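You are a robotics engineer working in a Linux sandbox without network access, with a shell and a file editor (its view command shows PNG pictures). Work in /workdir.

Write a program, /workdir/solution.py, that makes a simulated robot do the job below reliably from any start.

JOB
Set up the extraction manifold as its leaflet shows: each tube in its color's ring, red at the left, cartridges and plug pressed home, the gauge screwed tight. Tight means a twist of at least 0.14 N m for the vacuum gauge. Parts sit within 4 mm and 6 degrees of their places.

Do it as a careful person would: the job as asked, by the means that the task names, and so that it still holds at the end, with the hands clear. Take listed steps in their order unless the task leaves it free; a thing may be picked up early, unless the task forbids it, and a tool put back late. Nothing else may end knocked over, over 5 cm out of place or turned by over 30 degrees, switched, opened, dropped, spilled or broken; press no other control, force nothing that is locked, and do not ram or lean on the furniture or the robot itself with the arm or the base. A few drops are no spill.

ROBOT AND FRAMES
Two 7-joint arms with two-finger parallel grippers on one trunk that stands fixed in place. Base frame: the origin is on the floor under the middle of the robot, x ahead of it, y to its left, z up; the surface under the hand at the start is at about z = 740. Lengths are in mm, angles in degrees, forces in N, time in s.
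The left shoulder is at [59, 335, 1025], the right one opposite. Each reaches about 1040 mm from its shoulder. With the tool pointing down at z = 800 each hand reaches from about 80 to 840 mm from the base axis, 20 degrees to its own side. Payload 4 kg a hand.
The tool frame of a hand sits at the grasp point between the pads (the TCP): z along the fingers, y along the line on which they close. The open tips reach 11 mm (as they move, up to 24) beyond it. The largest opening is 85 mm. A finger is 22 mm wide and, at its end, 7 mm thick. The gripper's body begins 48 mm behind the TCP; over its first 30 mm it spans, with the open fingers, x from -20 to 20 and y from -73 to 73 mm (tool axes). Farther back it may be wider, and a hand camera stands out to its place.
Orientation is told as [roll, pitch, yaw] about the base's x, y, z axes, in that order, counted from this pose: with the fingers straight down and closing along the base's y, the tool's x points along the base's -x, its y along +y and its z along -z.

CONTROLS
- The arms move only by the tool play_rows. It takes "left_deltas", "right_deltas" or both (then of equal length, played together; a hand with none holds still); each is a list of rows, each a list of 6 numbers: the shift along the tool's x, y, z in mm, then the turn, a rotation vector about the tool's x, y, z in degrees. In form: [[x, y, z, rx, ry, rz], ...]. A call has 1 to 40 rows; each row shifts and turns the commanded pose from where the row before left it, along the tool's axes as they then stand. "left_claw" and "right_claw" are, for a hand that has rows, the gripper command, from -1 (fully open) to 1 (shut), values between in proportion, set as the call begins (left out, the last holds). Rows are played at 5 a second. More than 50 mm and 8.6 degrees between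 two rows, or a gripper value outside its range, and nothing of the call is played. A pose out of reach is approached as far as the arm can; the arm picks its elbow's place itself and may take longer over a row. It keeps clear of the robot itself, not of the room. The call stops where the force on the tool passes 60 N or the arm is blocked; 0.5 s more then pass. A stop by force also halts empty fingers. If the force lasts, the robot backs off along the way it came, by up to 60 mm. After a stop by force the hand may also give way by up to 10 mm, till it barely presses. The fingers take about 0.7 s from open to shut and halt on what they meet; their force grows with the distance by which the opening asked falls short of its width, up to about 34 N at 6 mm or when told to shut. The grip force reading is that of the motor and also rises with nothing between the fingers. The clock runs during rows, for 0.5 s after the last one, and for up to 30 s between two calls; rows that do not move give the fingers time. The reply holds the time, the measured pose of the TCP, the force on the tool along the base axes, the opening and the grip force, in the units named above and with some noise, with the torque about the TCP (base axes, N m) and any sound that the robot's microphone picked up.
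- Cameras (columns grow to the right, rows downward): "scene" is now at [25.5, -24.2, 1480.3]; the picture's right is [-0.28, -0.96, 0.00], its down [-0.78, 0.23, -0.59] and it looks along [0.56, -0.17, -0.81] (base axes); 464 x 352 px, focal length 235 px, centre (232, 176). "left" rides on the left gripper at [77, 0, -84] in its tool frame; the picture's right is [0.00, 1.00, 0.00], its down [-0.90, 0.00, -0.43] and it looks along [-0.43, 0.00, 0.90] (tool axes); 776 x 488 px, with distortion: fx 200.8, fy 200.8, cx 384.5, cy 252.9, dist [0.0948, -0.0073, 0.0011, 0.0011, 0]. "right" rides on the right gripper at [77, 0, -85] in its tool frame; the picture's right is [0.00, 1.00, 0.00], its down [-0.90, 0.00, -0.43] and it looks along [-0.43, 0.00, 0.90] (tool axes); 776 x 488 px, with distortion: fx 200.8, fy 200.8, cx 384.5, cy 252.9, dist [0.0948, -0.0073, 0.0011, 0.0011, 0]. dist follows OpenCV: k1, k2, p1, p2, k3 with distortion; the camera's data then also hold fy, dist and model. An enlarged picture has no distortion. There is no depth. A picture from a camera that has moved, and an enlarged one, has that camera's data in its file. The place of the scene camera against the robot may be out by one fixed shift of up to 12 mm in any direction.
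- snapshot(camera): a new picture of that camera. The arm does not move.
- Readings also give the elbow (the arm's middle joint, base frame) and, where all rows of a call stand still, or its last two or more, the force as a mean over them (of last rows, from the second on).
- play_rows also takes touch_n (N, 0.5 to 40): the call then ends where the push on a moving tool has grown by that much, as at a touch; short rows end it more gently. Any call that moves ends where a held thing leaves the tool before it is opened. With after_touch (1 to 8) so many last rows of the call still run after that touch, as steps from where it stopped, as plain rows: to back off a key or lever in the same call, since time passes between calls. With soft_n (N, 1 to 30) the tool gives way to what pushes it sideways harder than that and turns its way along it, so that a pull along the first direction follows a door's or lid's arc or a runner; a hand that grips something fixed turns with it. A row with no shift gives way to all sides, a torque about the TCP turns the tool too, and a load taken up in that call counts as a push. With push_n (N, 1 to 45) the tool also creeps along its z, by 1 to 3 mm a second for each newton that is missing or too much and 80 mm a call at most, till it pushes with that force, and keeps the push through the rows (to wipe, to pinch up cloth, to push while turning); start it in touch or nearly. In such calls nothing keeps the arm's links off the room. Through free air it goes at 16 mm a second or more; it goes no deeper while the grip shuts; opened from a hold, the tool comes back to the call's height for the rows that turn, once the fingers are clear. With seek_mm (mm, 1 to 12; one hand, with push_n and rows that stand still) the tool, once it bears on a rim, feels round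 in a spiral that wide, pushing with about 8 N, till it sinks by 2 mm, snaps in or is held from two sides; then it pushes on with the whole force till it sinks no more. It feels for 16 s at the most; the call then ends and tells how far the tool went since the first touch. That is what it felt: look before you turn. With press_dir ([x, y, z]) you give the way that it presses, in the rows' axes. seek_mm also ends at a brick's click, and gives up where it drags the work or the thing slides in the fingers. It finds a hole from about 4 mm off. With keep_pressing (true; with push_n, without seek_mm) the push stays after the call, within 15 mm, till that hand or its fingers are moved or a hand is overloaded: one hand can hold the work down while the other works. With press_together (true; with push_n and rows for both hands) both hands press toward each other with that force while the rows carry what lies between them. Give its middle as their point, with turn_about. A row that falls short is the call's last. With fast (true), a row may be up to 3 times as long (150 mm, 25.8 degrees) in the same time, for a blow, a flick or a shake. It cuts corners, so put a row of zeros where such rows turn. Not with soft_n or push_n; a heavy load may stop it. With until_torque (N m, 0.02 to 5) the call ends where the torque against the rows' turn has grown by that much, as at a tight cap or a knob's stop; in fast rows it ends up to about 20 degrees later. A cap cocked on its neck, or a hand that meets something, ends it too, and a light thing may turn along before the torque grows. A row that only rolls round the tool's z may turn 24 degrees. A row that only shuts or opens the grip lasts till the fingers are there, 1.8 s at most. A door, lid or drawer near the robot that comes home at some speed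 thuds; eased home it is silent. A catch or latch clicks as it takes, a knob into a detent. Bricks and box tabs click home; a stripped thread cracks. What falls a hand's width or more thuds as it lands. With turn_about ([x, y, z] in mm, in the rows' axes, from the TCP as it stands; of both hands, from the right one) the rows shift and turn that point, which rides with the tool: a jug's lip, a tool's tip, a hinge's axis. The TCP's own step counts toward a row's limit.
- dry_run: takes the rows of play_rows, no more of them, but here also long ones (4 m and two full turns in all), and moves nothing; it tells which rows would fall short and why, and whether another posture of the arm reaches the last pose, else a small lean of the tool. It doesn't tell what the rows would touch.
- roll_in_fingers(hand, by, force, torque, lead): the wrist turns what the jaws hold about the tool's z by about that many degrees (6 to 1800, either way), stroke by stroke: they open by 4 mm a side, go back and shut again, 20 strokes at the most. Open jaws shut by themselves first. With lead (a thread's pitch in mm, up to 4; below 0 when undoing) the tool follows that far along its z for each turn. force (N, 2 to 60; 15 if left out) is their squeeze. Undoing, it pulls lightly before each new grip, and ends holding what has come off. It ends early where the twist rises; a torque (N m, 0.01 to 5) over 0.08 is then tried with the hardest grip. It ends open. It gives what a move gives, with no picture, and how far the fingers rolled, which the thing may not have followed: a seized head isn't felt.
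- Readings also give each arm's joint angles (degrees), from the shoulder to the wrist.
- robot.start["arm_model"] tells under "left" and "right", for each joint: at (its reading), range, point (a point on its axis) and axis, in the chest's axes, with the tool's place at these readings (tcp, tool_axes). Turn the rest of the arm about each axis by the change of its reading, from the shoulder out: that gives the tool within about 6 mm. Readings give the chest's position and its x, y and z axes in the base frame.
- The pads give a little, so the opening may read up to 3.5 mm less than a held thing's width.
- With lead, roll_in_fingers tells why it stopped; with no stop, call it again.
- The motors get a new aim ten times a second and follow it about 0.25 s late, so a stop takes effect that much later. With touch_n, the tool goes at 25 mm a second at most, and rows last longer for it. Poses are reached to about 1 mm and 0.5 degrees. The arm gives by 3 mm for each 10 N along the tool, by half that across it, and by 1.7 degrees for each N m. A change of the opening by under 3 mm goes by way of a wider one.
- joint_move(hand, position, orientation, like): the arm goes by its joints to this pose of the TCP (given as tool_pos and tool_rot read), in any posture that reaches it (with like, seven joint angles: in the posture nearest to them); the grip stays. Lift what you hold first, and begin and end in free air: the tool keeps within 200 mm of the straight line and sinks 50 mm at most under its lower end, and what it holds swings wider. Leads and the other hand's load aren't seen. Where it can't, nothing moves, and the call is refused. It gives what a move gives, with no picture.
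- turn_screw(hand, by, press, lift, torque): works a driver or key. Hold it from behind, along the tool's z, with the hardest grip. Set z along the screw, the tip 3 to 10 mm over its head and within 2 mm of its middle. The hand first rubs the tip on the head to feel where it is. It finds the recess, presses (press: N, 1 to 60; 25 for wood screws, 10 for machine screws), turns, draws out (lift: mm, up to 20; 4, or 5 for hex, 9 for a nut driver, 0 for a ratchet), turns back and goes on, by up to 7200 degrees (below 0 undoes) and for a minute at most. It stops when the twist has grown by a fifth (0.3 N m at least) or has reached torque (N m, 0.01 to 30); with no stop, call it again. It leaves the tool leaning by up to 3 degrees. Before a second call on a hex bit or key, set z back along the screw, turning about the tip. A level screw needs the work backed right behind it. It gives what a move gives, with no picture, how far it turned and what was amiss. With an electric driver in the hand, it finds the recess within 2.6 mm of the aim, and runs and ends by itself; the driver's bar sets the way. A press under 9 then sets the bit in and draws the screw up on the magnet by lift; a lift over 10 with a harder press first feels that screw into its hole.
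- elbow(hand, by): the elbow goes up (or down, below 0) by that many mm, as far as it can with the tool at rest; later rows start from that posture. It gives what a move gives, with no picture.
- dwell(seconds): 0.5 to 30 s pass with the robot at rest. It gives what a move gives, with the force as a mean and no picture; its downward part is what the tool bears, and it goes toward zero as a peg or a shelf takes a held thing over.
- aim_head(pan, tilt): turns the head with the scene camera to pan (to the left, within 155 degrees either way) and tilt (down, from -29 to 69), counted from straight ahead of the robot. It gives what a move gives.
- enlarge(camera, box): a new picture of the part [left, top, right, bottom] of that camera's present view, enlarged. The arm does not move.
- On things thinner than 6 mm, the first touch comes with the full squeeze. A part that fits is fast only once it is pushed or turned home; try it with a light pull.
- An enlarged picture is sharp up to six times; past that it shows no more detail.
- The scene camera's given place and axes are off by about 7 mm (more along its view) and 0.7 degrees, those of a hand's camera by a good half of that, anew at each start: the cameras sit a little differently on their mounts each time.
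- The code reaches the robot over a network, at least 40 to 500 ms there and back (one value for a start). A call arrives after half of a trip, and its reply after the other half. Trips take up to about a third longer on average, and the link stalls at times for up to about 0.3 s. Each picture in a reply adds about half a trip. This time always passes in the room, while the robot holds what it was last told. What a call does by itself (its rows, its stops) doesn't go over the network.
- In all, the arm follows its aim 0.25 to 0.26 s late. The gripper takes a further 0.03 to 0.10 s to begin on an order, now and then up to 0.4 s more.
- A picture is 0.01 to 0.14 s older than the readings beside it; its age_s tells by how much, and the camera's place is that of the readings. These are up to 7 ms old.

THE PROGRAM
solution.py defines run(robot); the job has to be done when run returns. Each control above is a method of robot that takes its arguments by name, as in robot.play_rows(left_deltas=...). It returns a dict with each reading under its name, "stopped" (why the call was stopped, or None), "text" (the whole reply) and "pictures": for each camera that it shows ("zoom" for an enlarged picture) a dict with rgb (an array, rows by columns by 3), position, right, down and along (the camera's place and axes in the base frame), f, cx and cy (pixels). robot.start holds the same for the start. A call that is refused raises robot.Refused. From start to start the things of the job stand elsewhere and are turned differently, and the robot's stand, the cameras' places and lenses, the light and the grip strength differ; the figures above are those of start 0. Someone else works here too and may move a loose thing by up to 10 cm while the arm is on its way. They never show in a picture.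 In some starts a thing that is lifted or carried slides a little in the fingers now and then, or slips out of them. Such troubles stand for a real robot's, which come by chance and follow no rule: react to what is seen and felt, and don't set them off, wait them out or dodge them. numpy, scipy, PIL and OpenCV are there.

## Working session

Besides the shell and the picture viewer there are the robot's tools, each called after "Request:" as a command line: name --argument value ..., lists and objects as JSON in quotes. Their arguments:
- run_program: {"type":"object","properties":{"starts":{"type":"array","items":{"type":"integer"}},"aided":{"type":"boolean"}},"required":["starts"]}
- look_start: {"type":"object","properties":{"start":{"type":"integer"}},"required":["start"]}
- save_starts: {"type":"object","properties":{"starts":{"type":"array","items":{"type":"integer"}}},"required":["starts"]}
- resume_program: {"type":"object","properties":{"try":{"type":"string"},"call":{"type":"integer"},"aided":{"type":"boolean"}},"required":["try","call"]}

Start 0 reads:
t: 0.0
left_tool_pos: [482.0, 251.2, 1027.8]
left_tool_rot: [0.0, 0.0, 0.0]
left_force: [-1.0, -0.6, 0.7]
left_torque: [0.03, -0.02, -0.02]
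left_gripper_width: 85.2
left_grasp_force: 0.0
left_joint angles: [-5.5, 19.3, -22.2, 88.1, 7.5, 74.1, 162.4]
left_elbow: [193.5, 350.8, 1421.5]
right_tool_pos: [480.6, -253.7, 1023.6]
right_tool_rot: [0.0, 0.0, 0.0]
right_force: [0.0, -0.5, 0.7]
right_torque: [0.01, -0.04, 0.0]
right_gripper_width: 85.3
right_grasp_force: 0.0
right_joint angles: [-32.1, 33.1, -69.8, 88.2, 31.3, 80.6, 140.2]
right_elbow: [246.3, -456.8, 1382.9]
chest position: [-0.1, -0.2, 1024.9]
chest axes: [[1.0, 0.0004, 0.0], [-0.0004, 1.0, 0.0], [0.0, 0.0, 1.0]]
head pan, tilt: [-16.6, 54.0]
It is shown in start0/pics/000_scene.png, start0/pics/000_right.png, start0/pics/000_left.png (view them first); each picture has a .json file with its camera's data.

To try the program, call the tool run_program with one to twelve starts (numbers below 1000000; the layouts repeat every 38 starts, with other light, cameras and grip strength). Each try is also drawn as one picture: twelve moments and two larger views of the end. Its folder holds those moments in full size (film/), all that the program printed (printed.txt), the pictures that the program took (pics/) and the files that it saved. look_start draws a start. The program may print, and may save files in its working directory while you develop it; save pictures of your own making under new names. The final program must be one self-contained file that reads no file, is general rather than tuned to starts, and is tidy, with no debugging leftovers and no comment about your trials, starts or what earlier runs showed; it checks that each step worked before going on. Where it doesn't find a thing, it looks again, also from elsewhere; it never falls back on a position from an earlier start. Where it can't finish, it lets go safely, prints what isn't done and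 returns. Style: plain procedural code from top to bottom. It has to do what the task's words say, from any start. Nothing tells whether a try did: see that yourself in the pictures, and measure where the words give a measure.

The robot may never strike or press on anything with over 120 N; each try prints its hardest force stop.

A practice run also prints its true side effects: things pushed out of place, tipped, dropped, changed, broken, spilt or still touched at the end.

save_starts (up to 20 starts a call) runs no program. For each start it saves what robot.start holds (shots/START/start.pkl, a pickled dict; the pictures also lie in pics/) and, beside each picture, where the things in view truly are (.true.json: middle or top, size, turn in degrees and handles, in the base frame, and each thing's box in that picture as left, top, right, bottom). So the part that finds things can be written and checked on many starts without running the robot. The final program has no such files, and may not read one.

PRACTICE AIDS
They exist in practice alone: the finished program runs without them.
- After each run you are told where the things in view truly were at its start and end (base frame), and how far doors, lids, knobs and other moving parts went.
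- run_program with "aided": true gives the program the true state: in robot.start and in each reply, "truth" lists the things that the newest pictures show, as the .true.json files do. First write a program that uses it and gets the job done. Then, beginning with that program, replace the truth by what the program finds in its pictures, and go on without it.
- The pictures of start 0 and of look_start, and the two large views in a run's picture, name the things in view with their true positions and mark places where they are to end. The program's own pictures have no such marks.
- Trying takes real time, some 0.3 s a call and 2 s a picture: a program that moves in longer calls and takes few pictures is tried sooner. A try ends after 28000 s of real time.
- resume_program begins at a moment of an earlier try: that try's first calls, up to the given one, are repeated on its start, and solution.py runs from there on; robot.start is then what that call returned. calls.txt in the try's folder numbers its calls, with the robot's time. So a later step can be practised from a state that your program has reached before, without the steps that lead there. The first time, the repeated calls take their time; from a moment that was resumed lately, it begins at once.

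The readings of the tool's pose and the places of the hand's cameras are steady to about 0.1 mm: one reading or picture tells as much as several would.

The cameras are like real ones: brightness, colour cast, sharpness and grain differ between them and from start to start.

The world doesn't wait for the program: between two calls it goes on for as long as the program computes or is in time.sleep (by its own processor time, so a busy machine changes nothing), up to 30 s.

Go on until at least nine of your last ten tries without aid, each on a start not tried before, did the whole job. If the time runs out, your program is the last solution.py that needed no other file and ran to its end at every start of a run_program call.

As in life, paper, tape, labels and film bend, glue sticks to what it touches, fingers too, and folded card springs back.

```bash
cd /workdir; ls -laR . | head -50; for f in start0/pics/*.json; do echo $f; cat $f; echo; done; nproc; free -g; python3 -c "import cv2, scipy, numpy; print(cv2.__version__, scipy.__version__, numpy.__version__)"
```

```text
.:
total 16
drwxr-xr-x  4 agent agent 4096 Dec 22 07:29 .
drwxr-xr-x 22 root  root  4096 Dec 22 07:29 ..
drwxr-xr-x  2 agent agent 4096 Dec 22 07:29 pics
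drwxr-xr-x  3 agent agent 4096 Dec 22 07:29 start0

./pics:
total 8
drwxr-xr-x 2 agent agent 4096 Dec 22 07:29 .
drwxr-xr-x 4 agent agent 4096 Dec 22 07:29 ..

./start0:
total 12
drwxr-xr-x 3 agent agent 4096 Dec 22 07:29 .
drwxr-xr-x 4 agent agent 4096 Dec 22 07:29 ..
drwxr-xr-x 2 agent agent 4096 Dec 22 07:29 pics

./start0/pics:
total 1156
drwxr-xr-x 2 agent agent   4096 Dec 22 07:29 .
drwxr-xr-x 3 agent agent   4096 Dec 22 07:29 ..
-rw-r--r-- 1 agent agent    273 Jan  1  1970 000_left.json
-rw-r--r-- 1 agent agent 457505 Jan  1  1970 000_left.png
-rw-r--r-- 1 agent agent    272 Jan  1  1970 000_right.json
-rw-r--r-- 1 agent agent 449493 Jan  1  1970 000_right.png
-rw-r--r-- 1 agent agent    196 Jan  1  1970 000_scene.json
-rw-r--r-- 1 agent agent 251798 Jan  1  1970 000_scene.png
start0/pics/000_left.json
{"position": [404.7, 251.3, 1112.8], "right": [-0.0015, 1.0, -0.0013], "down": [0.9025, 0.0019, 0.4308], "along": [0.4308, -0.0006, -0.9025], "f": 200.8, "cx": 384.5, "cy": 252.9, "fy": 200.8, "dist": [0.0948, -0.0073, 0.0011, 0.0011, 0], "model": "radial", "age_s": 0.048}
start0/pics/000_right.json
{"position": [403.9, -253.9, 1107.4], "right": [-0.0008, 1.0, -0.0011], "down": [0.902, 0.0013, 0.4317], "along": [0.4317, -0.0006, -0.902], "f": 200.8, "cx": 384.5, "cy": 252.9, "fy": 200.8, "dist": [0.0948, -0.0073, 0.0011, 0.0011, 0], "model": "radial", "age_s": 0.032}
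start0/pics/000_scene.json
{"position": [25.5, -24.2, 1480.3], "right": [-0.2845, -0.9587, 0.0], "down": [-0.7757, 0.2302, -0.5875], "along": [0.5633, -0.1672, -0.8092], "f": 234.6, "cx": 232.0, "cy": 176.0, "age_s": 0.033}
2
               total        used        free      shared  buff/cache   available
Mem:               3           0           3           0           0           3
Swap:              0           0           0
4.12.0 1.16.1 2.3.5
```

View /workdir/start0/pics/000_scene.png

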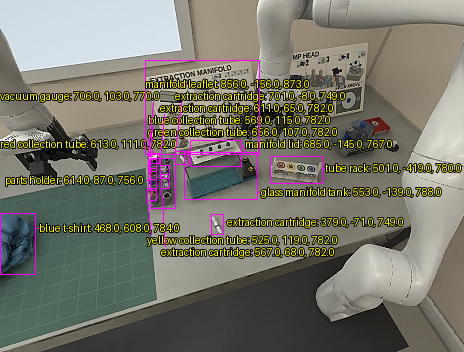

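View /workdir/start0/pics/000_right.png

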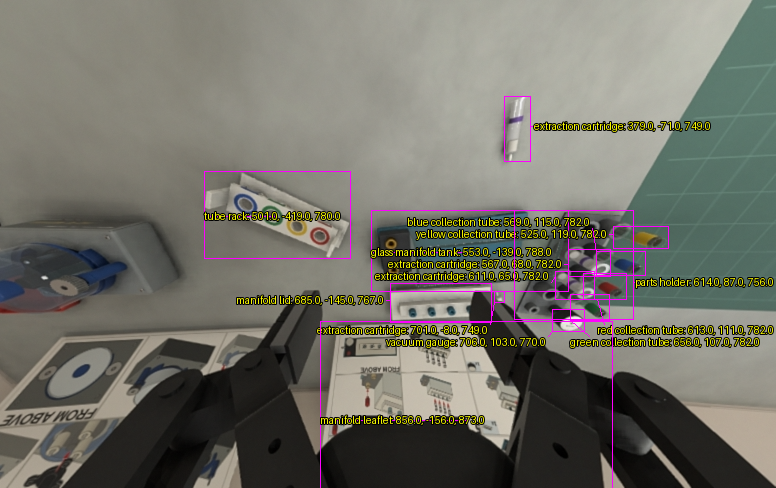

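View /workdir/start0/pics/000_left.png

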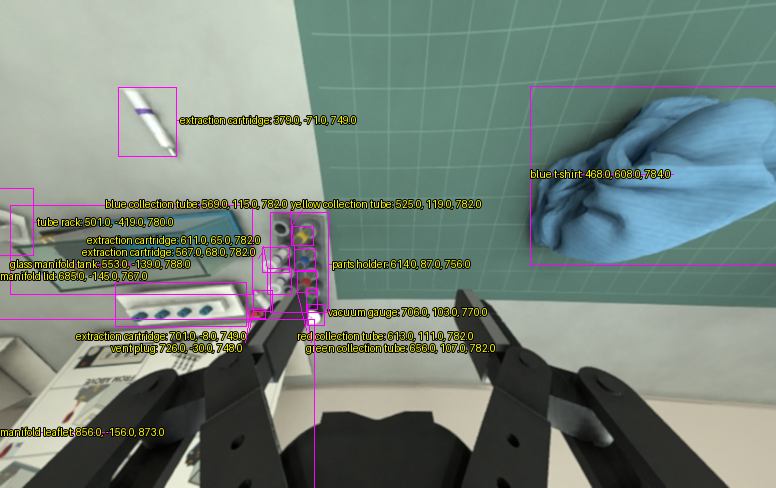

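Request:
save_starts --starts '[0,1,2,3,4,5,6,7,8,9,10,11,12,13,14,15,16,17,18,19]'

```text
shots/0: start.pkl, pics/000_scene.true.json, pics/000_right.true.json, pics/000_left.true.json
shots/1: start.pkl, pics/000_scene.true.json, pics/000_right.true.json, pics/000_left.true.json
shots/2: start.pkl, pics/000_scene.true.json, pics/000_right.true.json, pics/000_left.true.json
shots/3: start.pkl, pics/000_scene.true.json, pics/000_right.true.json, pics/000_left.true.json
shots/4: start.pkl, pics/000_scene.true.json, pics/000_right.true.json, pics/000_left.true.json
shots/5: start.pkl, pics/000_scene.true.json, pics/000_right.true.json, pics/000_left.true.json
shots/6: start.pkl, pics/000_scene.true.json, pics/000_right.true.json, pics/000_left.true.json
shots/7: start.pkl, pics/000_scene.true.json, pics/000_right.true.json, pics/000_left.true.json
shots/8: start.pkl, pics/000_scene.true.json, pics/000_right.true.json, pics/000_left.true.json
shots/9: start.pkl, pics/000_scene.true.json, pics/000_right.true.json, pics/000_left.true.json
shots/10: start.pkl, pics/000_scene.true.json, pics/000_right.true.json, pics/000_left.true.json
shots/11: start.pkl, pics/000_scene.true.json, pics/000_right.true.json, pics/000_left.true.json
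shots/12: start.pkl, pics/000_scene.true.json, pics/000_right.true.json, pics/000_left.true.json
shots/13: start.pkl, pics/000_scene.true.json, pics/000_right.true.json, pics/000_left.true.json
shots/14: start.pkl, pics/000_scene.true.json, pics/000_right.true.json, pics/000_left.true.json
shots/15: start.pkl, pics/000_scene.true.json, pics/000_right.true.json, pics/000_left.true.json
shots/16: start.pkl, pics/000_scene.true.json, pics/000_right.true.json, pics/000_left.true.json
shots/17: start.pkl, pics/000_scene.true.json, pics/000_right.true.json, pics/000_left.true.json
shots/18: start.pkl, pics/000_scene.true.json, pics/000_right.true.json, pics/000_left.true.json
shots/19: start.pkl, pics/000_scene.true.json, pics/000_right.true.json, pics/000_left.true.json
```

```bash
cd /workdir; ls -R shots | head -30; cat shots/0/pics/*scene*.true.json; python3 -c "
import pickle
d=pickle.load(open('shots/0/start.pkl','rb'))
for k,v in d.items():
    if k=='pictures':
        for c,p in v.items(): print(c,{a:(b if a!='rgb' else b.shape) for a,b in p.items()})
    else: print(k,':',v)
"
```

```text
shots:
0
1
10
11
12
13
14
15
16
17
18
19
2
3
4
5
6
7
8
9

shots/0:
pics
start.pkl

shots/0/pics:
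000_left.json
000_left.png
000_left.true.json
{"time_s": 0.0, "things": [{"name": "glass manifold tank", "centre": [553.0, -139.0, 788.0], "size": [262.0, 86.0, 97.0], "yaw": -84.0, "tilt": 0, "foot_top_z": [740.0, 837.0], "box": [184, 152, 257, 199]}, {"name": "tube rack", "centre": [501.0, -419.0, 780.0], "size": [183.0, 57.0, 80.0], "yaw": -116.0, "tilt": 0, "foot_top_z": [740.0, 820.0], "box": [270, 156, 322, 183]}, {"name": "manifold lid", "centre": [685.0, -145.0, 767.0], "size": [200.0, 74.0, 54.0], "yaw": -85.0, "tilt": 0, "foot_top_z": [740.0, 794.0], "box": [190, 140, 241, 166]}, {"name": "red collection tube", "centre": [613.0, 111.0, 782.0], "size": [16.0, 16.0, 75.0], "yaw": -95.0, "tilt": 0, "foot_top_z": [745.0, 820.0], "box": [148, 168, 156, 179]}, {"name": "yellow collection tube", "centre": [525.0, 119.0, 782.0], "size": [16.0, 16.0, 75.0], "yaw": -95.0, "tilt": 0, "foot_top_z": [745.0, 820.0], "box": [147, 188, 156, 200]}, {"name": "green collection tube", "centre": [656.0, 107.0, 782.0], "size": [16.0, 16.0, 75.0], "yaw": -95.0, "tilt": 0, "foot_top_z": [745.0, 820.0], "box": [148, 159, 156, 171]}, {"name": "blue collection tube", "centre": [569.0, 115.0, 782.0], "size": [16.0, 16.0, 75.0], "yaw": -95.0, "tilt": 0, "foot_top_z": [745.0, 820.0], "box": [148, 179, 156, 190]}, {"name": "extraction cartridge", "centre": [379.0, -71.0, 749.0], "size": [22.0, 22.0, 75.0], "yaw": -80.0, "tilt": 87, "foot_top_z": [736.0, 762.0], "box": [211, 214, 223, 234]}, {"name": "extraction cartridge", "centre": [567.0, 68.0, 782.0], "size": [22.0, 22.0, 75.0], "yaw": -95.0, "tilt": 3, "foot_top_z": [744.0, 821.0], "box": [161, 174, 169, 188]}, {"name": "extraction cartridge", "centre": [611.0, 65.0, 782.0], "size": [22.0, 22.0, 75.0], "yaw": -95.0, "tilt": 3, "foot_top_z":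 [744.0, 821.0], "box": [160, 165, 169, 178]}, {"name": "extraction cartridge", "centre": [701.0, -8.0, 749.0], "size": [22.0, 22.0, 75.0], "yaw": 111.0, "tilt": 87, "foot_top_z": [732.0, 766.0], "box": [175, 151, 188, 164]}, {"name": "vacuum gauge", "centre": [706.0, 103.0, 770.0], "size": [40.0, 40.0, 36.0], "yaw": -95.0, "tilt": 0, "foot_top_z": [752.0, 788.0], "box": [148, 153, 159, 163]}, {"name": "vent plug", "centre": [726.0, -30.0, 748.0], "size": [16.0, 16.0, 29.0], "yaw": -168.0, "tilt": 90, "foot_top_z": [739.0, 757.0]}, {"name": "parts holder", "centre": [614.0, 87.0, 756.0], "size": [88.0, 224.0, 32.0], "yaw": -95.0, "tilt": 0, "foot_top_z": [740.0, 772.0], "box": [150, 158, 175, 208]}, {"name": "manifold leaflet", "centre": [856.0, -156.0, 873.0], "size": [420.0, 193.0, 265.0], "yaw": -88.0, "tilt": 0, "foot_top_z": [740.0, 1005.0], "box": [145, 60, 259, 154]}, {"name": "blue t-shirt", "centre": [468.0, 608.0, 784.0], "corners": [[383.0, 709.0, 742.0], [405.0, 532.0, 801.0], [558.0, 536.0, 743.0], [532.0, 755.0, 747.0]], "top_z": 884.0, "own_corners": [[562.0, 616.0, 744.0], [457.0, 588.0, 742.0], [548.0, 736.0, 752.0], [537.0, 548.0, 741.0]], "lies_open": 0.12, "neck": [357.0, 640.0, 744.0], "box": [0, 213, 35, 274]}]}stopped : None
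text : t: 0.0
left_tool_pos: [482.0, 251.2, 1027.8]
left_tool_rot: [0.0, 0.0, 0.0]
left_force: [-1.0, -0.6, 0.7]
left_torque: [0.03, -0.02, -0.02]
left_gripper_width: 85.2
left_grasp_force: 0.0
left_joint angles: [-5.5, 19.3, -22.2, 88.1, 7.5, 74.1, 162.4]
left_elbow: [193.5, 350.8, 1421.5]
right_tool_pos: [480.6, -253.7, 1023.6]
right_tool_rot: [0.0, 0.0, 0.0]
right_force: [0.0, -0.5, 0.7]
right_torque: [0.01, -0.04, 0.0]
right_gripper_width: 85.3
right_grasp_force: 0.0
right_joint angles: [-32.1, 33.1, -69.8, 88.2, 31.3, 80.6, 140.2]
right_elbow: [246.3, -456.8, 1382.9]
chest position: [-0.1, -0.2, 1024.9]
chest axes: [[1.0, 0.0004, 0.0], [-0.0004, 1.0, 0.0], [0.0, 0.0, 1.0]]
head pan, tilt: [-16.6, 54.0]
t : 0.0
left_tool_pos : [482.0, 251.2, 1027.8]
left_tool_rot : [0.0, 0.0, 0.0]
left_force : [-1.0, -0.6, 0.7]
left_torque : [0.03, -0.02, -0.02]
left_gripper_width : 85.2
left_grasp_force : 0.0
left_joint angles : [-5.5, 19.3, -22.2, 88.1, 7.5, 74.1, 162.4]
left_elbow : [193.5, 350.8, 1421.5]
right_tool_pos : [480.6, -253.7, 1023.6]
right_tool_rot : [0.0, 0.0, 0.0]
right_force : [0.0, -0.5, 0.7]
right_torque : [0.01, -0.04, 0.0]
right_gripper_width : 85.3
right_grasp_force : 0.0
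right_joint angles : [-32.1, 33.1, -69.8, 88.2, 31.3, 80.6, 140.2]
right_elbow : [246.3, -456.8, 1382.9]
chest position : [-0.1, -0.2, 1024.9]
chest axes : [[1.0, 0.0004, 0.0], [-0.0004, 1.0, 0.0], [0.0, 0.0, 1.0]]
head pan, tilt : [-16.6, 54.0]
scene {'position': array([  25.5,  -24.2, 1480.3]), 'right': array([-0.2845, -0.9587,  0.    ]), 'down': array([-0.7757,  0.2302, -0.5875]), 'along': array([ 0.5633, -0.1672, -0.8092]), 'f': 234.6, 'cx': 232.0, 'cy': 176.0, 'age_s': 0.033, 'rgb': (352, 464, 3)}
right {'position': array([ 403.9, -253.9, 1107.4]), 'right': array([-8.0e-04,  1.0e+00, -1.1e-03]), 'down': array([0.902 , 0.0013, 0.4317]), 'along': array([ 4.317e-01, -6.000e-04, -9.020e-01]), 'f': 200.8, 'cx': 384.5, 'cy': 252.9, 'fy': 200.8, 'dist': array([ 0.0948, -0.0073,  0.0011,  0.0011,  0.    ]), 'model': 'radial', 'age_s': 0.032, 'rgb': (488, 776, 3)}
left {'position': array([ 404.7,  251.3, 1112.8]), 'right': array([-0.0015,  1.    , -0.0013]), 'down': array([0.9025, 0.0019, 0.4308]), 'along': array([ 4.308e-01, -6.000e-04, -9.025e-01]), 'f': 200.8, 'cx': 384.5, 'cy': 252.9, 'fy': 200.8, 'dist': array([ 0.0948, -0.0073,  0.0011,  0.0011,  0.    ]), 'model': 'radial', 'age_s': 0.048, 'rgb': (488, 776, 3)}
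arm_model : {'left': {'at': [-5.5, 19.31, -22.2, 88.08, 7.46, 74.08, 162.35], 'range': [[-175.0, 175.0], [-126.0, 126.0], [-175.0, 175.0], [2.0, 145.0], [-175.0, 175.0], [-117.0, 117.0], [-175.0, 175.0]], 'point': [[60.0, 330.0, -128.4], [59.5, 335.3, 0.0], [128.1, 348.4, 198.5], [195.7, 348.9, 397.9], [385.0, 282.1, 341.5], [482.0, 251.1, 312.5], [482.0, 251.0, 145.0]], 'axis': [[0.0, 0.0, -1.0], [-0.0958, 0.9954, 0.0], [0.3291, 0.0317, 0.9438], [0.2662, 0.9558, -0.1249], [0.9165, -0.2912, -0.2743], [0.3028, 0.9531, 0.0], [0.0, 0.0, -1.0]], 'slides': [False, False, False, False, False, False, False], 'tcp': [482.0, 251.0, 3.0], 'tool_axes': [[-1.0, -0.0004, 0.0], [-0.0004, 1.0, 0.0], [0.0, 0.0, -1.0]]}, 'right': {'at': [-32.08, 33.06, -69.76, 88.16, 31.26, 80.65, 140.23], 'range': [[-175.0, 175.0], [-126.0, 126.0], [-175.0, 175.0], [2.0, 145.0], [-175.0, 175.0], [-117.0, 117.0], [-175.0, 175.0]], 'point': [[60.0, -330.0, -128.4], [57.1, -334.6, 0.0], [151.0, -400.9, 176.3], [245.2, -457.3, 355.9], [400.2, -321.2, 325.5], [480.4, -254.2, 308.3], [480.5, -254.0, 140.9]], 'axis': [[0.0, 0.0, 1.0], [0.5312, 0.8473, 0.0], [-0.4622, 0.2898, -0.8381], [-0.4825, 0.7108, 0.5118], [-0.7585, -0.6313, 0.1617], [-0.6397, 0.7686, -0.0002], [-0.0008, -0.0004, 1.0]], 'slides': [False, False, False, False, False, False, False], 'tcp': [480.6, -254.0, -1.2], 'tool_axes': [[-1.0, 0.0, -0.0008], [0.0, 1.0, 0.0004], [0.0008, 0.0004, -1.0]]}}
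```

```bash
cd /workdir; python3 -c "
import json
for s in range(20):
    seen={}
    for c in ['scene','left','right']:
        d=json.load(open(f'shots/{s}/pics/000_{c}.true.json'))
        for t in d['things']:
            seen[(t['name'],tuple(t.get('centre',[])))]=t
    print('---',s)
    for k,t in sorted(seen.items()):
        print('  ',t['name'],t.get('centre'),t.get('size'),t.get('yaw'),t.get('tilt'),t.get('foot_top_z'), {a:b for a,b in t.items() if a not in ('name','centre','size','yaw','tilt','foot_top_z','box','corners','own_corners')})
" > truth.txt; head -130 truth.txt
```

```text
--- 0
   blue collection tube [569.0, 115.0, 782.0] [16.0, 16.0, 75.0] -95.0 0 [745.0, 820.0] {}
   blue t-shirt [468.0, 608.0, 784.0] None None None None {'top_z': 884.0, 'lies_open': 0.12, 'neck': [357.0, 640.0, 744.0]}
   extraction cartridge [379.0, -71.0, 749.0] [22.0, 22.0, 75.0] -80.0 87 [736.0, 762.0] {}
   extraction cartridge [567.0, 68.0, 782.0] [22.0, 22.0, 75.0] -95.0 3 [744.0, 821.0] {}
   extraction cartridge [611.0, 65.0, 782.0] [22.0, 22.0, 75.0] -95.0 3 [744.0, 821.0] {}
   extraction cartridge [701.0, -8.0, 749.0] [22.0, 22.0, 75.0] 111.0 87 [732.0, 766.0] {}
   glass manifold tank [553.0, -139.0, 788.0] [262.0, 86.0, 97.0] -84.0 0 [740.0, 837.0] {}
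   green collection tube [656.0, 107.0, 782.0] [16.0, 16.0, 75.0] -95.0 0 [745.0, 820.0] {}
   manifold leaflet [856.0, -156.0, 873.0] [420.0, 193.0, 265.0] -88.0 0 [740.0, 1005.0] {}
   manifold lid [685.0, -145.0, 767.0] [200.0, 74.0, 54.0] -85.0 0 [740.0, 794.0] {}
   parts holder [614.0, 87.0, 756.0] [88.0, 224.0, 32.0] -95.0 0 [740.0, 772.0] {}
   red collection tube [613.0, 111.0, 782.0] [16.0, 16.0, 75.0] -95.0 0 [745.0, 820.0] {}
   tube rack [501.0, -419.0, 780.0] [183.0, 57.0, 80.0] -116.0 0 [740.0, 820.0] {}
   vacuum gauge [706.0, 103.0, 770.0] [40.0, 40.0, 36.0] -95.0 0 [752.0, 788.0] {}
   vent plug [726.0, -30.0, 748.0] [16.0, 16.0, 29.0] -168.0 90 [739.0, 757.0] {}
   yellow collection tube [525.0, 119.0, 782.0] [16.0, 16.0, 75.0] -95.0 0 [745.0, 820.0] {}
--- 1
   blue collection tube [604.0, 154.0, 782.0] [16.0, 16.0, 75.0] -90.0 0 [745.0, 820.0] {}
   extraction cartridge [375.0, 27.0, 749.0] [22.0, 22.0, 75.0] -117.0 87 [736.0, 762.0] {}
   extraction cartridge [594.0, 27.0, 749.0] [22.0, 22.0, 75.0] 89.0 87 [736.0, 762.0] {}
   extraction cartridge [650.0, 109.0, 782.0] [22.0, 22.0, 75.0] -90.0 3 [744.0, 821.0] {}
   extraction cartridge [694.0, 109.0, 782.0] [22.0, 22.0, 75.0] -90.0 3 [744.0, 821.0] {}
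   glass manifold tank [574.0, -142.0, 788.0] [262.0, 86.0, 97.0] -58.0 0 [740.0, 837.0] {}
   green collection tube [692.0, 155.0, 782.0] [16.0, 16.0, 75.0] -90.0 0 [745.0, 820.0] {}
   manifold lid [736.0, -61.0, 767.0] [200.0, 74.0, 54.0] 91.0 0 [740.0, 794.0] {}
   parts holder [652.0, 131.0, 756.0] [88.0, 224.0, 32.0] -90.0 0 [740.0, 772.0] {}
   red collection tube [648.0, 155.0, 782.0] [16.0, 16.0, 75.0] -90.0 0 [745.0, 820.0] {}
   tube rack [560.0, -423.0, 780.0] [183.0, 57.0, 80.0] -34.0 0 [740.0, 820.0] {}
   vacuum gauge [730.0, 232.0, 758.0] [40.0, 40.0, 36.0] -122.0 0 [740.0, 776.0] {}
   vent plug [742.0, 106.0, 765.0] [16.0, 16.0, 29.0] -90.0 0 [751.0, 780.0] {}
   yellow collection tube [560.0, 154.0, 782.0] [16.0, 16.0, 75.0] -90.0 0 [745.0, 820.0] {}
--- 2
   blue collection tube [561.0, 98.0, 782.0] [16.0, 16.0, 75.0] -90.0 0 [745.0, 820.0] {}
   blue t-shirt [468.0, 607.0, 784.0] None None None None {'top_z': 884.0, 'lies_open': 0.12, 'neck': [357.0, 640.0, 744.0]}
   extraction cartridge [438.0, 85.0, 749.0] [22.0, 22.0, 75.0] -3.0 87 [736.0, 762.0] {}
   extraction cartridge [563.0, 51.0, 782.0] [22.0, 22.0, 75.0] -90.0 3 [744.0, 821.0] {}
   extraction cartridge [607.0, 52.0, 782.0] [22.0, 22.0, 75.0] -90.0 3 [744.0, 821.0] {}
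   extraction cartridge [651.0, 52.0, 782.0] [22.0, 22.0, 75.0] -90.0 3 [744.0, 821.0] {}
   glass manifold tank [385.0, -120.0, 788.0] [262.0, 86.0, 97.0] 41.0 0 [740.0, 837.0] {}
   green collection tube [649.0, 98.0, 782.0] [16.0, 16.0, 75.0] -90.0 0 [745.0, 820.0] {}
   manifold leaflet [865.0, -178.0, 873.0] [420.0, 193.0, 265.0] -90.0 0 [740.0, 1005.0] {}
   manifold lid [638.0, -195.0, 767.0] [200.0, 74.0, 54.0] -163.0 0 [740.0, 794.0] {}
   parts holder [609.0, 74.0, 756.0] [88.0, 224.0, 32.0] -90.0 0 [740.0, 772.0] {}
   red collection tube [605.0, 98.0, 782.0] [16.0, 16.0, 75.0] -90.0 0 [745.0, 820.0] {}
   tube rack [625.0, -387.0, 780.0] [183.0, 57.0, 80.0] -52.0 0 [740.0, 820.0] {}
   vacuum gauge [742.0, 188.0, 758.0] [40.0, 40.0, 36.0] -137.0 0 [740.0, 776.0] {}
   yellow collection tube [517.0, 98.0, 782.0] [16.0, 16.0, 75.0] -90.0 0 [745.0, 820.0] {}
--- 3
   blue collection tube [611.0, 148.0, 782.0] [16.0, 16.0, 75.0] -90.0 0 [745.0, 820.0] {}
   extraction cartridge [424.0, 30.0, 749.0] [22.0, 22.0, 75.0] -134.0 87 [736.0, 762.0] {}
   extraction cartridge [613.0, 102.0, 782.0] [22.0, 22.0, 75.0] -90.0 3 [744.0, 821.0] {}
   extraction cartridge [679.0, 45.0, 751.0] [22.0, 22.0, 75.0] -171.0 83 [733.0, 769.0] {}
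   extraction cartridge [701.0, 102.0, 782.0] [22.0, 22.0, 75.0] -90.0 3 [744.0, 821.0] {}
   glass manifold tank [558.0, -125.0, 788.0] [262.0, 86.0, 97.0] 78.0 0 [740.0, 837.0] {}
   green collection tube [699.0, 148.0, 782.0] [16.0, 16.0, 75.0] -90.0 0 [745.0, 820.0] {}
   manifold lid [694.0, -159.0, 767.0] [200.0, 74.0, 54.0] 87.0 0 [740.0, 794.0] {}
   parts holder [659.0, 124.0, 756.0] [88.0, 224.0, 32.0] -90.0 0 [740.0, 772.0] {}
   red collection tube [655.0, 148.0, 782.0] [16.0, 16.0, 75.0] -90.0 0 [745.0, 820.0] {}
   tube rack [624.0, -392.0, 780.0] [183.0, 57.0, 80.0] -168.0 0 [740.0, 820.0] {}
   vacuum gauge [817.0, 163.0, 758.0] [40.0, 40.0, 36.0] -164.0 0 [740.0, 776.0] {}
   vent plug [720.0, 65.0, 754.0] [16.0, 16.0, 29.0] 38.0 0 [740.0, 769.0] {}
   yellow collection tube [567.0, 148.0, 782.0] [16.0, 16.0, 75.0] -90.0 0 [745.0, 820.0] {}
--- 4
   blue collection tube [580.0, 153.0, 782.0] [16.0, 16.0, 75.0] -75.0 0 [745.0, 820.0] {}
   extraction cartridge [403.0, -6.0, 749.0] [22.0, 22.0, 75.0] -138.0 87 [736.0, 762.0] {}
   extraction cartridge [594.0, 109.0, 782.0] [22.0, 22.0, 75.0] -75.0 3 [744.0, 821.0] {}
   extraction cartridge [636.0, 121.0, 782.0] [22.0, 22.0, 75.0] -75.0 3 [744.0, 821.0] {}
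   extraction cartridge [679.0, 133.0, 782.0] [22.0, 22.0, 75.0] -75.0 3 [744.0, 821.0] {}
   glass manifold tank [539.0, -93.0, 788.0] [262.0, 86.0, 97.0] -86.0 0 [740.0, 837.0] {}
   green collection tube [665.0, 177.0, 782.0] [16.0, 16.0, 75.0] -75.0 0 [745.0, 820.0] {}
   manifold leaflet [830.0, -161.0, 873.0] [420.0, 193.0, 265.0] -91.0 0 [740.0, 1005.0] {}
   manifold lid [658.0, -72.0, 767.0] [200.0, 74.0, 54.0] -85.0 0 [740.0, 794.0] {}
   parts holder [632.0, 143.0, 756.0] [88.0, 224.0, 32.0] -75.0 0 [740.0, 772.0] {}
   red collection tube [622.0, 165.0, 782.0] [16.0, 16.0, 75.0] -75.0 0 [745.0, 820.0] {}
   tube rack [405.0, -329.0, 780.0] [183.0, 57.0, 80.0] -86.0 0 [740.0, 820.0] {}
   vacuum gauge [713.0, 190.0, 770.0] [40.0, 40.0, 36.0] -75.0 0 [752.0, 788.0] {}
   vent plug [737.0, 118.0, 755.0] [16.0, 16.0, 29.0] -174.0 0 [740.0, 769.0] {}
   yellow collection tube [537.0, 142.0, 782.0] [16.0, 16.0, 75.0] -75.0 0 [745.0, 820.0] {}
--- 5
   blue collection tube [561.0, 148.0, 782.0] [16.0, 16.0, 75.0] -90.0 0 [745.0, 820.0] {}
   extraction cartridge [403.0, 73.0, 749.0] [22.0, 22.0, 75.0] 110.0 87 [736.0, 762.0] {}
   extraction cartridge [563.0, 101.0, 782.0] [22.0, 22.0, 75.0] -90.0 3 [744.0, 821.0] {}
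   extraction cartridge [607.0, 102.0, 782.0] [22.0, 22.0, 75.0] -90.0 3 [744.0, 821.0] {}
   extraction cartridge [674.0, 50.0, 749.0] [22.0, 22.0, 75.0] -82.0 87 [736.0, 762.0] {}
   glass manifold tank [518.0, -130.0, 788.0] [262.0, 86.0, 97.0] 93.0 0 [740.0, 837.0] {}
   green collection tube [649.0, 148.0, 782.0] [16.0, 16.0, 75.0] -90.0 0 [745.0, 820.0] {}
   manifold lid [656.0, -156.0, 767.0] [200.0, 74.0, 54.0] -76.0 0 [740.0, 794.0] {}
   parts holder [609.0, 124.0, 756.0] [88.0, 224.0, 32.0] -90.0 0 [740.0, 772.0] {}
   red collection tube [605.0, 148.0, 782.0] [16.0, 16.0, 75.0] -90.0 0 [745.0, 820.0] {}
   tube rack [513.0, -392.0, 780.0] [183.0, 57.0, 80.0] 125.0 0 [740.0, 820.0] {}
   vacuum gauge [701.0, 222.0, 758.0] [40.0, 40.0, 36.0] 52.0 0 [740.0, 776.0] {}
   yellow collection tube [517.0, 148.0, 782.0] [16.0, 16.0, 75.0] -90.0 0 [745.0, 820.0] {}
--- 6
   blue collection tube [611.0, 148.0, 782.0] [16.0, 16.0, 75.0] -90.0 0 [745.0, 820.0] {}
   extraction cartridge [426.0, -1.0, 749.0] [22.0, 22.0, 75.0] -83.0 87 [736.0, 762.0] {}
   extraction cartridge [633.0, 133.0, 753.0] [22.0, 22.0, 75.0] 1.0 90 [738.0, 767.0] {}
   extraction cartridge [701.0, 102.0, 782.0] [22.0, 22.0, 75.0] -90.0 3 [744.0, 821.0] {}
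   extraction cartridge [716.0, 25.0, 749.0] [22.0, 22.0, 75.0] -100.0 87 [736.0, 762.0] {}
   glass manifold tank [575.0, -123.0, 788.0] [262.0, 86.0, 97.0] -71.0 0 [740.0, 837.0] {}
   green collection tube [699.0, 148.0, 782.0] [16.0, 16.0, 75.0] -90.0 0 [745.0, 820.0] {}
   manifold lid [737.0, -123.0, 767.0] [200.0, 74.0, 54.0] -85.0 0 [740.0, 794.0] {}
   parts holder [659.0, 124.0, 756.0] [88.0, 224.0, 32.0] -90.0 0 [740.0, 772.0] {}
   red collection tube [655.0, 148.0, 782.0] [16.0, 16.0, 75.0] -90.0 0 [745.0, 820.0] {}
   tube rack [621.0, -372.0, 780.0] [183.0, 57.0, 80.0] 49.0 0 [740.0, 820.0] {}
   vacuum gauge [748.0, 204.0, 758.0] [40.0, 40.0, 36.0] -172.0 0 [740.0, 776.0] {}
   vent plug [791.0, 45.0, 754.0] [16.0, 16.0, 29.0] -26.0 0 [740.0, 769.0] {}
   yellow collection tube [567.0, 148.0, 782.0] [16.0, 16.0, 75.0] -90.0 0 [745.0, 820.0] {}
--- 7
   blue collection tube [599.0, 47.0, 782.0] [16.0, 16.0, 75.0] -92.0 0 [745.0, 820.0] {}
   cover nut [625.0, -722.0, 847.0] [26.0, 26.0, 14.0] -90.0 0 [840.0, 854.0] {}
   extraction cartridge [385.0, -35.0, 749.0] [22.0, 22.0, 75.0] -139.0 87 [736.0, 762.0] {}
   extraction cartridge [600.0, 0.0, 782.0] [22.0, 22.0, 75.0] -92.0 3 [744.0, 821.0] {}
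   extraction cartridge [644.0, 0.0, 782.0] [22.0, 22.0, 75.0] -92.0 3 [744.0, 821.0] {}
   extraction cartridge [688.0, -2.0, 782.0] [22.0, 22.0, 75.0] -92.0 3 [744.0, 821.0] {}
   glass manifold tank [493.0, -244.0, 788.0] [262.0, 86.0, 97.0] 114.0 0 [740.0, 837.0] {}
   green collection tube [687.0, 45.0, 782.0] [16.0, 16.0, 75.0] -92.0 0 [745.0, 820.0] {}
   manifold leaflet [917.0, -240.0, 873.0] [420.0, 193.0, 265.0] -91.0 0 [740.0, 1005.0] {}
   manifold lid [697.0, -302.0, 767.0] [200.0, 74.0, 54.0] -75.0 0 [740.0, 794.0] {}
   parts holder [647.0, 22.0, 756.0] [88.0, 224.0, 32.0] -92.0 0 [740.0, 772.0] {}
   red collection tube [643.0, 46.0, 782.0] [16.0, 16.0, 75.0] -92.0 0 [745.0, 820.0] {}
   tube rack [666.0, -502.0, 780.0] [183.0, 57.0, 80.0] -17.0 0 [740.0, 820.0] {}
   vacuum gauge [737.0, 43.0, 770.0] [40.0, 40.0, 36.0] -92.0 0 [752.0, 788.0] {}
   vent plug [755.0, 1.0, 759.0] [16.0, 16.0, 29.0] -79.0 0 [745.0, 774.0] {}
   yellow collection tube [555.0, 48.0, 782.0] [16.0, 16.0, 75.0] -92.0 0 [745.0, 820.0] {}
--- 8
   blue collection tube [611.0, 148.0, 782.0] [16.0, 16.0, 75.0] -90.0 0 [745.0, 820.0] {}
   extraction cartridge [431.0, 46.0, 749.0] [22.0, 22.0, 75.0] 31.0 87 [736.0, 762.0] {}
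   extraction cartridge [587.0, 40.0, 749.0] [22.0, 22.0, 75.0] 120.0 87 [736.0, 762.0] {}
   extraction cartridge [657.0, 102.0, 782.0] [22.0, 22.0, 75.0] -90.0 3 [744.0, 821.0] {}
```

```bash
cd /workdir; python3 -c "
from PIL import Image
import pickle
W,H=464,352
for k in range(2):
    im=Image.new('RGB',(W*4,H*3))
    for i in range(12):
        s=k*12+i
        if s>=20: break
        d=pickle.load(open(f'shots/{s}/start.pkl','rb'))
        im.paste(Image.fromarray(d['pictures']['scene']['rgb']),((i%4)*W,(i//4)*H))
    im.save(f'pics/mont{k}.png')
"
```

```text
(no output)
```

View /workdir/pics/mont0.png

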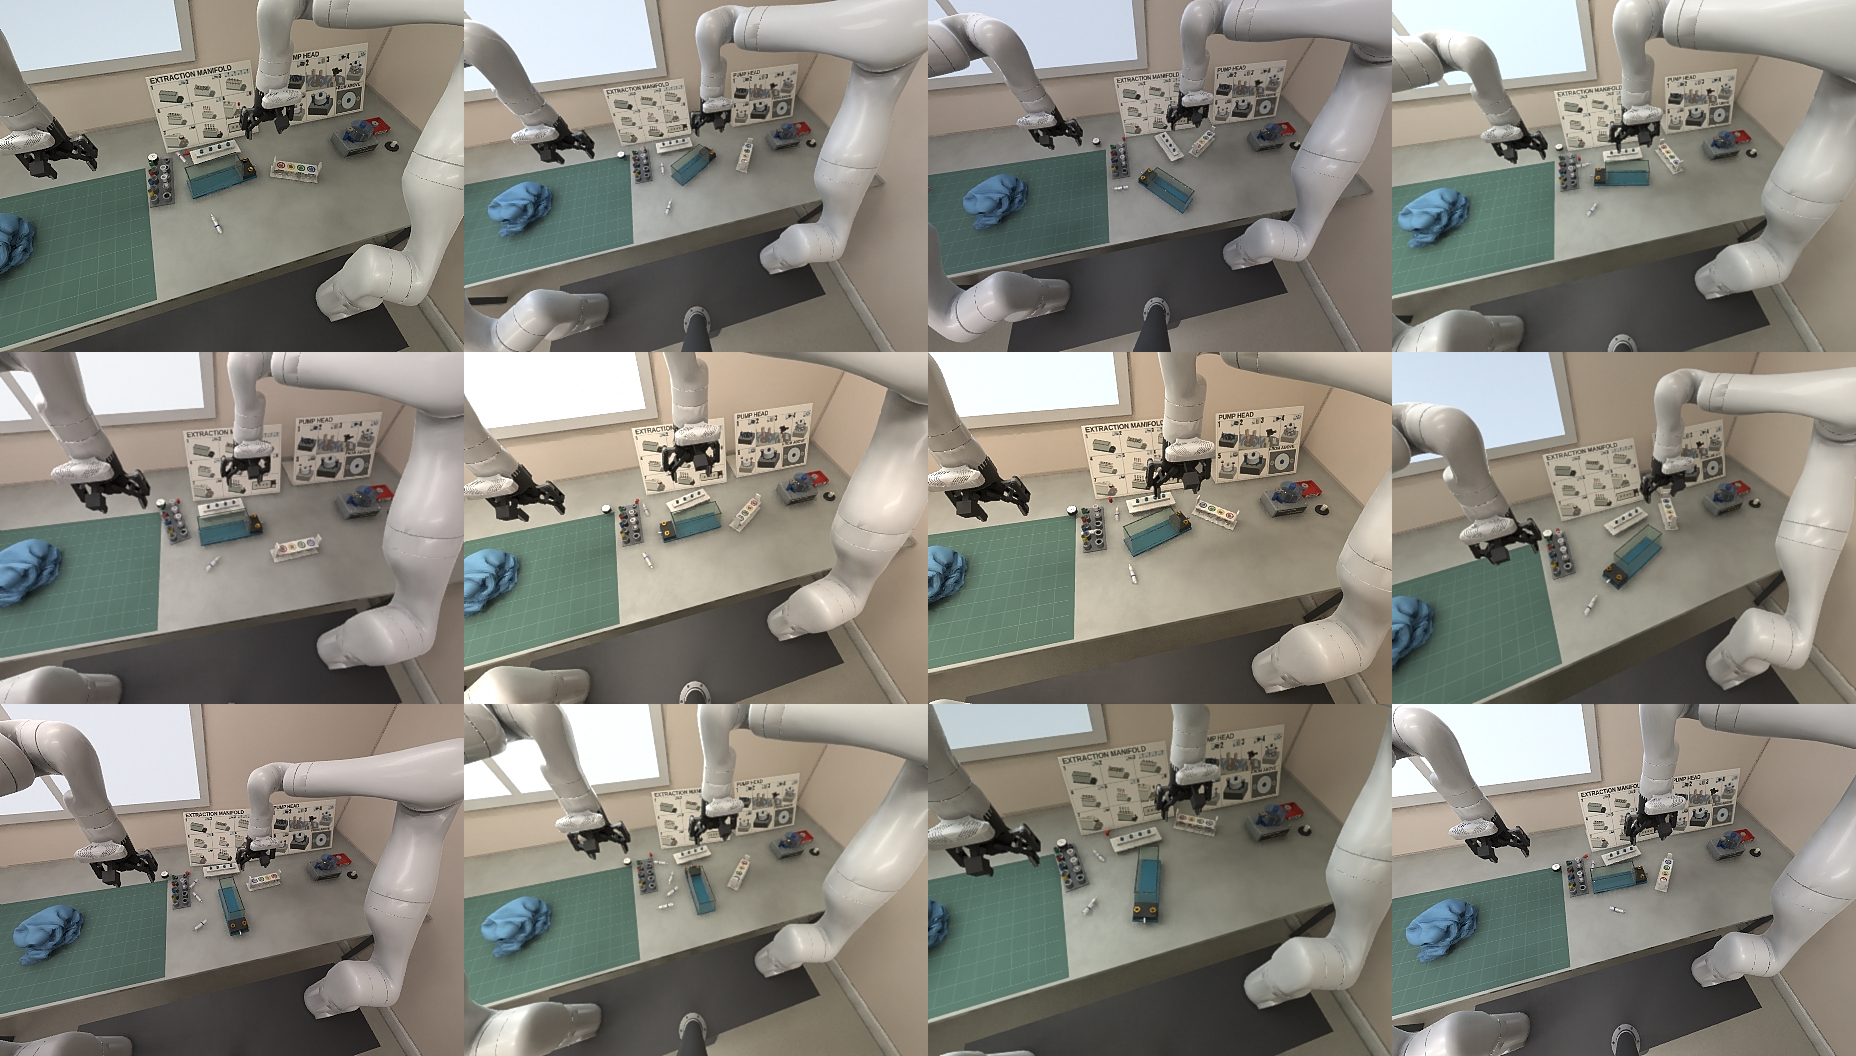

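Request:
save_starts --starts '[20,21,22,23,24,25,26,27,28,29,30,31,32,33,34,35,36,37]'

```text
shots/20: start.pkl, pics/000_scene.true.json, pics/000_right.true.json, pics/000_left.true.json
shots/21: start.pkl, pics/000_scene.true.json, pics/000_right.true.json, pics/000_left.true.json
shots/22: start.pkl, pics/000_scene.true.json, pics/000_right.true.json, pics/000_left.true.json
shots/23: start.pkl, pics/000_scene.true.json, pics/000_right.true.json, pics/000_left.true.json
shots/24: start.pkl, pics/000_scene.true.json, pics/000_right.true.json, pics/000_left.true.json
shots/25: start.pkl, pics/000_scene.true.json, pics/000_right.true.json, pics/000_left.true.json
shots/26: start.pkl, pics/000_scene.true.json, pics/000_right.true.json, pics/000_left.true.json
shots/27: start.pkl, pics/000_scene.true.json, pics/000_right.true.json, pics/000_left.true.json
shots/28: start.pkl, pics/000_scene.true.json, pics/000_right.true.json, pics/000_left.true.json
shots/29: start.pkl, pics/000_scene.true.json, pics/000_right.true.json, pics/000_left.true.json
shots/30: start.pkl, pics/000_scene.true.json, pics/000_right.true.json, pics/000_left.true.json
shots/31: start.pkl, pics/000_scene.true.json, pics/000_right.true.json, pics/000_left.true.json
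shots/32: start.pkl, pics/000_scene.true.json, pics/000_right.true.json, pics/000_left.true.json
shots/33: start.pkl, pics/000_scene.true.json, pics/000_right.true.json, pics/000_left.true.json
shots/34: start.pkl, pics/000_scene.true.json, pics/000_right.true.json, pics/000_left.true.json
shots/35: start.pkl, pics/000_scene.true.json, pics/000_right.true.json, pics/000_left.true.json
shots/36: start.pkl, pics/000_scene.true.json, pics/000_right.true.json, pics/000_left.true.json
shots/37: start.pkl, pics/000_scene.true.json, pics/000_right.true.json, pics/000_left.true.json
```

```bash
cd /workdir; mkdir -p dev; cat > dev/base.py <<'EOF'
import numpy as np, cv2, time, pickle
from scipy.spatial.transform import Rotation as Rot
R0 = np.diag([-1.0, 1.0, -1.0])
def rot_of(rpy): return Rot.from_euler('xyz', rpy, degrees=True).as_matrix() @ R0
def rpy_of(R): return Rot.from_matrix(R @ R0.T).as_euler('xyz', degrees=True)
S = {}
def note(r):
    S['last'] = r
    return r
def pose(h):
    r = S['last']
    return np.array(r[h+'_tool_pos'], float), rot_of(r[h+'_tool_rot'])
def rows_to(p0, Ra, p1, Rb, step=45.0, ang=8.0):
    rv = Rot.from_matrix(Ra.T @ Rb).as_rotvec()
    n = int(max(1, np.ceil(np.linalg.norm(p1-p0)/step), np.ceil(np.degrees(np.linalg.norm(rv))/ang)))
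    rows = []
    for i in range(n):
        Ri = Ra @ Rot.from_rotvec(rv*i/n).as_matrix()
        rows.append(list(map(float, Ri.T @ (p1-p0)/n)) + list(map(float, np.degrees(rv)/n)))
    return rows
def move(robot, h, p1, R1=None, claw=None, **kw):
    p0, Ra = pose(h)
    if R1 is None: R1 = Ra
    rows = rows_to(p0, Ra, np.array(p1, float), R1)
    a = {h+'_deltas': rows}
    if claw is not None: a[h+'_claw'] = claw
    r = note(robot.play_rows(**a, **kw))
    print('move', h, np.round(p1), '->', r[h+'_tool_pos'], r[h+'_tool_rot'], r['stopped'], r['t'], list(r.get('pictures', {})))
    return r
EOF
cat dev/base.py > solution.py; cat >> solution.py <<'EOF'
def run(robot):
    note(robot.start)
    r = move(robot, 'right', [480, -520, 1050])
    print(r['text'])
    print(r.keys())
    r = robot.snapshot(camera='scene'); print(r['text']); print(r.keys())
    r = robot.enlarge(camera='scene', box=[140, 55, 265, 160]); print(r['text'], r['pictures']['zoom']['rgb'].shape, {k:v for k,v in r['pictures']['zoom'].items() if k!='rgb'})
    for box in ([145,60,205,110],[200,60,260,110],[148,105,208,155],[200,100,260,150]):
        r = robot.enlarge(camera='scene', box=box); print(r['pictures']['zoom']['rgb'].shape)
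    r = robot.enlarge(camera='scene', box=[140, 135, 260, 215])
    r = robot.enlarge(camera='scene', box=[260, 145, 330, 195])
    r = move(robot, 'right', [640, -156, 1000], rot_of([0, -35, 0]))
    r = robot.snapshot(camera='right')
    r = robot.enlarge(camera='right', box=[230, 60, 540, 300]); print(r['text'], r['pictures']['zoom']['rgb'].shape, {k:v for k,v in r['pictures']['zoom'].items() if k!='rgb'})
EOF
```

```text
(no output)
```

Request:
run_program --starts '[0]'

```text
start 0: the program ran to its end; ended at 10 s after 12 calls; force stops 0; side effects: none; picture: runs/003_start0/film.png
truly, at the start (base frame, mm): glass manifold tank middle [553.0, -139.0, 788.0], turned -84.0 degrees; tube rack middle [501.0, -419.0, 780.0], turned -116.0 degrees; manifold lid middle [685.0, -145.0, 767.0], turned -85.0 degrees; red collection tube middle [613.0, 111.0, 782.0], turned -95.0 degrees; yellow collection tube middle [525.0, 119.0, 782.0], turned -95.0 degrees; green collection tube middle [656.0, 107.0, 782.0], turned -95.0 degrees; blue collection tube middle [569.0, 115.0, 782.0], turned -95.0 degrees; extraction cartridge middle [379.0, -71.0, 749.0], turned -80.0 degrees; extraction cartridge middle [567.0, 68.0, 782.0], turned -95.0 degrees; extraction cartridge middle [611.0, 65.0, 782.0], turned -95.0 degrees; extraction cartridge middle [701.0, -8.0, 749.0], turned 111.0 degrees; vacuum gauge middle [706.0, 103.0, 770.0], turned -95.0 degrees; vent plug middle [726.0, -30.0, 748.0], turned -168.0 degrees; parts holder middle [614.0, 87.0, 756.0], turned -95.0 degrees; manifold leaflet middle [856.0, -156.0, 873.0], turned -88.0 degrees; blue t-shirt middle [468.0, 608.0, 784.0], its own corners (two of the hem, then the upper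 outer ends) [[562.0, 616.0, 744.0], [457.0, 588.0, 742.0], [548.0, 736.0, 752.0], [537.0, 548.0, 741.0]], the middle of its top edge [357.0, 640.0, 744.0], 12% lying open
truly, at the end (base frame, mm): glass manifold tank middle [553.0, -139.0, 788.0], turned -84.0 degrees; tube rack middle [501.0, -419.0, 780.0], turned -116.0 degrees; manifold lid middle [685.0, -145.0, 767.0], turned -85.0 degrees; red collection tube middle [613.0, 111.0, 782.0], turned -95.0 degrees; yellow collection tube middle [525.0, 119.0, 782.0], turned -95.0 degrees; green collection tube middle [656.0, 107.0, 782.0], turned -95.0 degrees; blue collection tube middle [569.0, 115.0, 782.0], turned -95.0 degrees; extraction cartridge middle [379.0, -71.0, 749.0], turned -80.0 degrees; extraction cartridge middle [567.0, 68.0, 782.0], turned -95.0 degrees; extraction cartridge middle [611.0, 65.0, 782.0], turned -95.0 degrees; extraction cartridge middle [701.0, -8.0, 749.0], turned 111.0 degrees; vacuum gauge middle [706.0, 103.0, 770.0], turned -95.0 degrees; vent plug middle [726.0, -30.0, 748.0], turned -168.0 degrees; manifold leaflet middle [856.0, -156.0, 873.0], turned -88.0 degrees; parts holder middle [614.0, 87.0, 756.0], turned -95.0 degrees; blue t-shirt middle [468.0, 608.0, 784.0], its own corners (two of the hem, then the upper outer ends) [[562.0, 616.0, 744.0], [457.0, 588.0, 742.0], [548.0, 736.0, 752.0], [537.0, 548.0, 741.0]], the middle of its top edge [357.0, 640.0, 744.0], 12% lying open
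move right [ 480 -520 1050] -> [479.3, -518.9, 1048.0] [0.0, 0.0, 0.0] None 2.6 []
t: 2.6
left_tool_pos: [481.9, 250.9, 1027.8]
left_tool_rot: [0.0, 0.0, 0.0]
left_force: [0.5, 0.1, 0.2]
left_torque: [-0.02, -0.03, 0.02]
left_gripper_width: 85.2
left_grasp_force: 0.2
left_joint angles: [-5.5, 19.3, -22.2, 88.1, 7.5, 74.1, 162.3]
left_elbow: [193.5, 350.8, 1421.5]
right_tool_pos: [479.3, -518.9, 1048.0]
right_tool_rot: [0.0, 0.0, 0.0]
right_force: [-0.6, 1.1, 0.0]
right_torque: [0.01, -0.02, 0.04]
right_gripper_width: 85.3
right_grasp_force: 0.0
right_joint angles: [-63.5, 40.1, -76.7, 78.4, 38.8, 90.5, 171.1]
right_elbow: [170.2, -571.0, 1352.1]
right joints allow a turn about the tool's z of: [360.0, -20.0]
chest position: [-0.1, -0.2, 1024.9]
chest axes: [[1.0, 0.0, 0.0], [0.0, 1.0, 0.0], [0.0, 0.0, 1.0]]
head pan, tilt: [-16.6, 54.0]
dict_keys(['stopped', 'text', 't', 'left_tool_pos', 'left_tool_rot', 'left_force', 'left_torque', 'left_gripper_width', 'left_grasp_force', 'left_joint angles', 'left_elbow', 'right_tool_pos', 'right_tool_rot', 'right_force', 'right_torque', 'right_gripper_width', 'right_grasp_force', 'right_joint angles', 'right_elbow', "right joints allow a turn about the tool's z of", 'chest position', 'chest axes', 'head pan, tilt', 'pictures'])
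taken
dict_keys(['stopped', 'text', 'taken', 'pictures'])
3.35 times; it has an f, cx and cy of its own (352, 464, 3) {'position': array([  25.5,  -24.2, 1480.3]), 'right': array([-0.2849, -0.9586,  0.    ]), 'down': array([-0.7757,  0.2305, -0.5875]), 'along': array([ 0.5632, -0.1674, -0.8092]), 'f': 786.6, 'cx': 330.9, 'cy': 405.6, 'age_s': 0.022}
(352, 464, 3)
(352, 464, 3)
(352, 464, 3)
(352, 464, 3)
move right [ 640 -156 1000] -> [639.4, -159.2, 1000.2] [0.0, -34.9, -0.1] None 9.0 []
2.14 times; it has an f, cx and cy of its own (487, 776, 3) {'position': array([ 528.1, -159. , 1024.9]), 'right': array([ 0.0013,  1.    , -0.002 ]), 'down': array([0.4939, 0.0011, 0.8696]), 'along': array([ 0.8696, -0.0021, -0.4939]), 'f': 430.6, 'cx': 387.7, 'cy': 386.9, 'age_s': 0.024}
```

```bash
cd /workdir; ls -R runs/003_start0 | head -60; cat runs/003_start0/calls.txt
```

```text
runs/003_start0:
calls.txt
film
film.png
pics
printed.txt
solution.py

runs/003_start0/film:
00_0s.png
01_0s.png
02_3s.png
03_3s.png
04_3s.png
05_3s.png
06_9s.png
07_9s.png
08_9s.png
09_9s.png
10_10s.png
11_10s.png

runs/003_start0/pics:
000_left.json
000_left.png
000_right.json
000_right.png
000_scene.json
000_scene.png
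002_scene.json
002_scene.png
003_zoom.json
003_zoom.png
004_zoom.json
004_zoom.png
005_zoom.json
005_zoom.png
006_zoom.json
006_zoom.png
007_zoom.json
007_zoom.png
008_zoom.json
008_zoom.png
009_zoom.json
009_zoom.png
012_right.json
012_right.png
013_zoom.json
013_zoom.png
1 2.6 s play_rows
2 2.9 s snapshot
3 3.2 s enlarge
4 3.6 s enlarge
5 4.0 s enlarge
6 4.4 s enlarge
7 4.8 s enlarge
8 5.2 s enlarge
9 5.5 s enlarge
10 9.0 s play_rows
11 9.3 s snapshot
12 9.6 s enlarge
```

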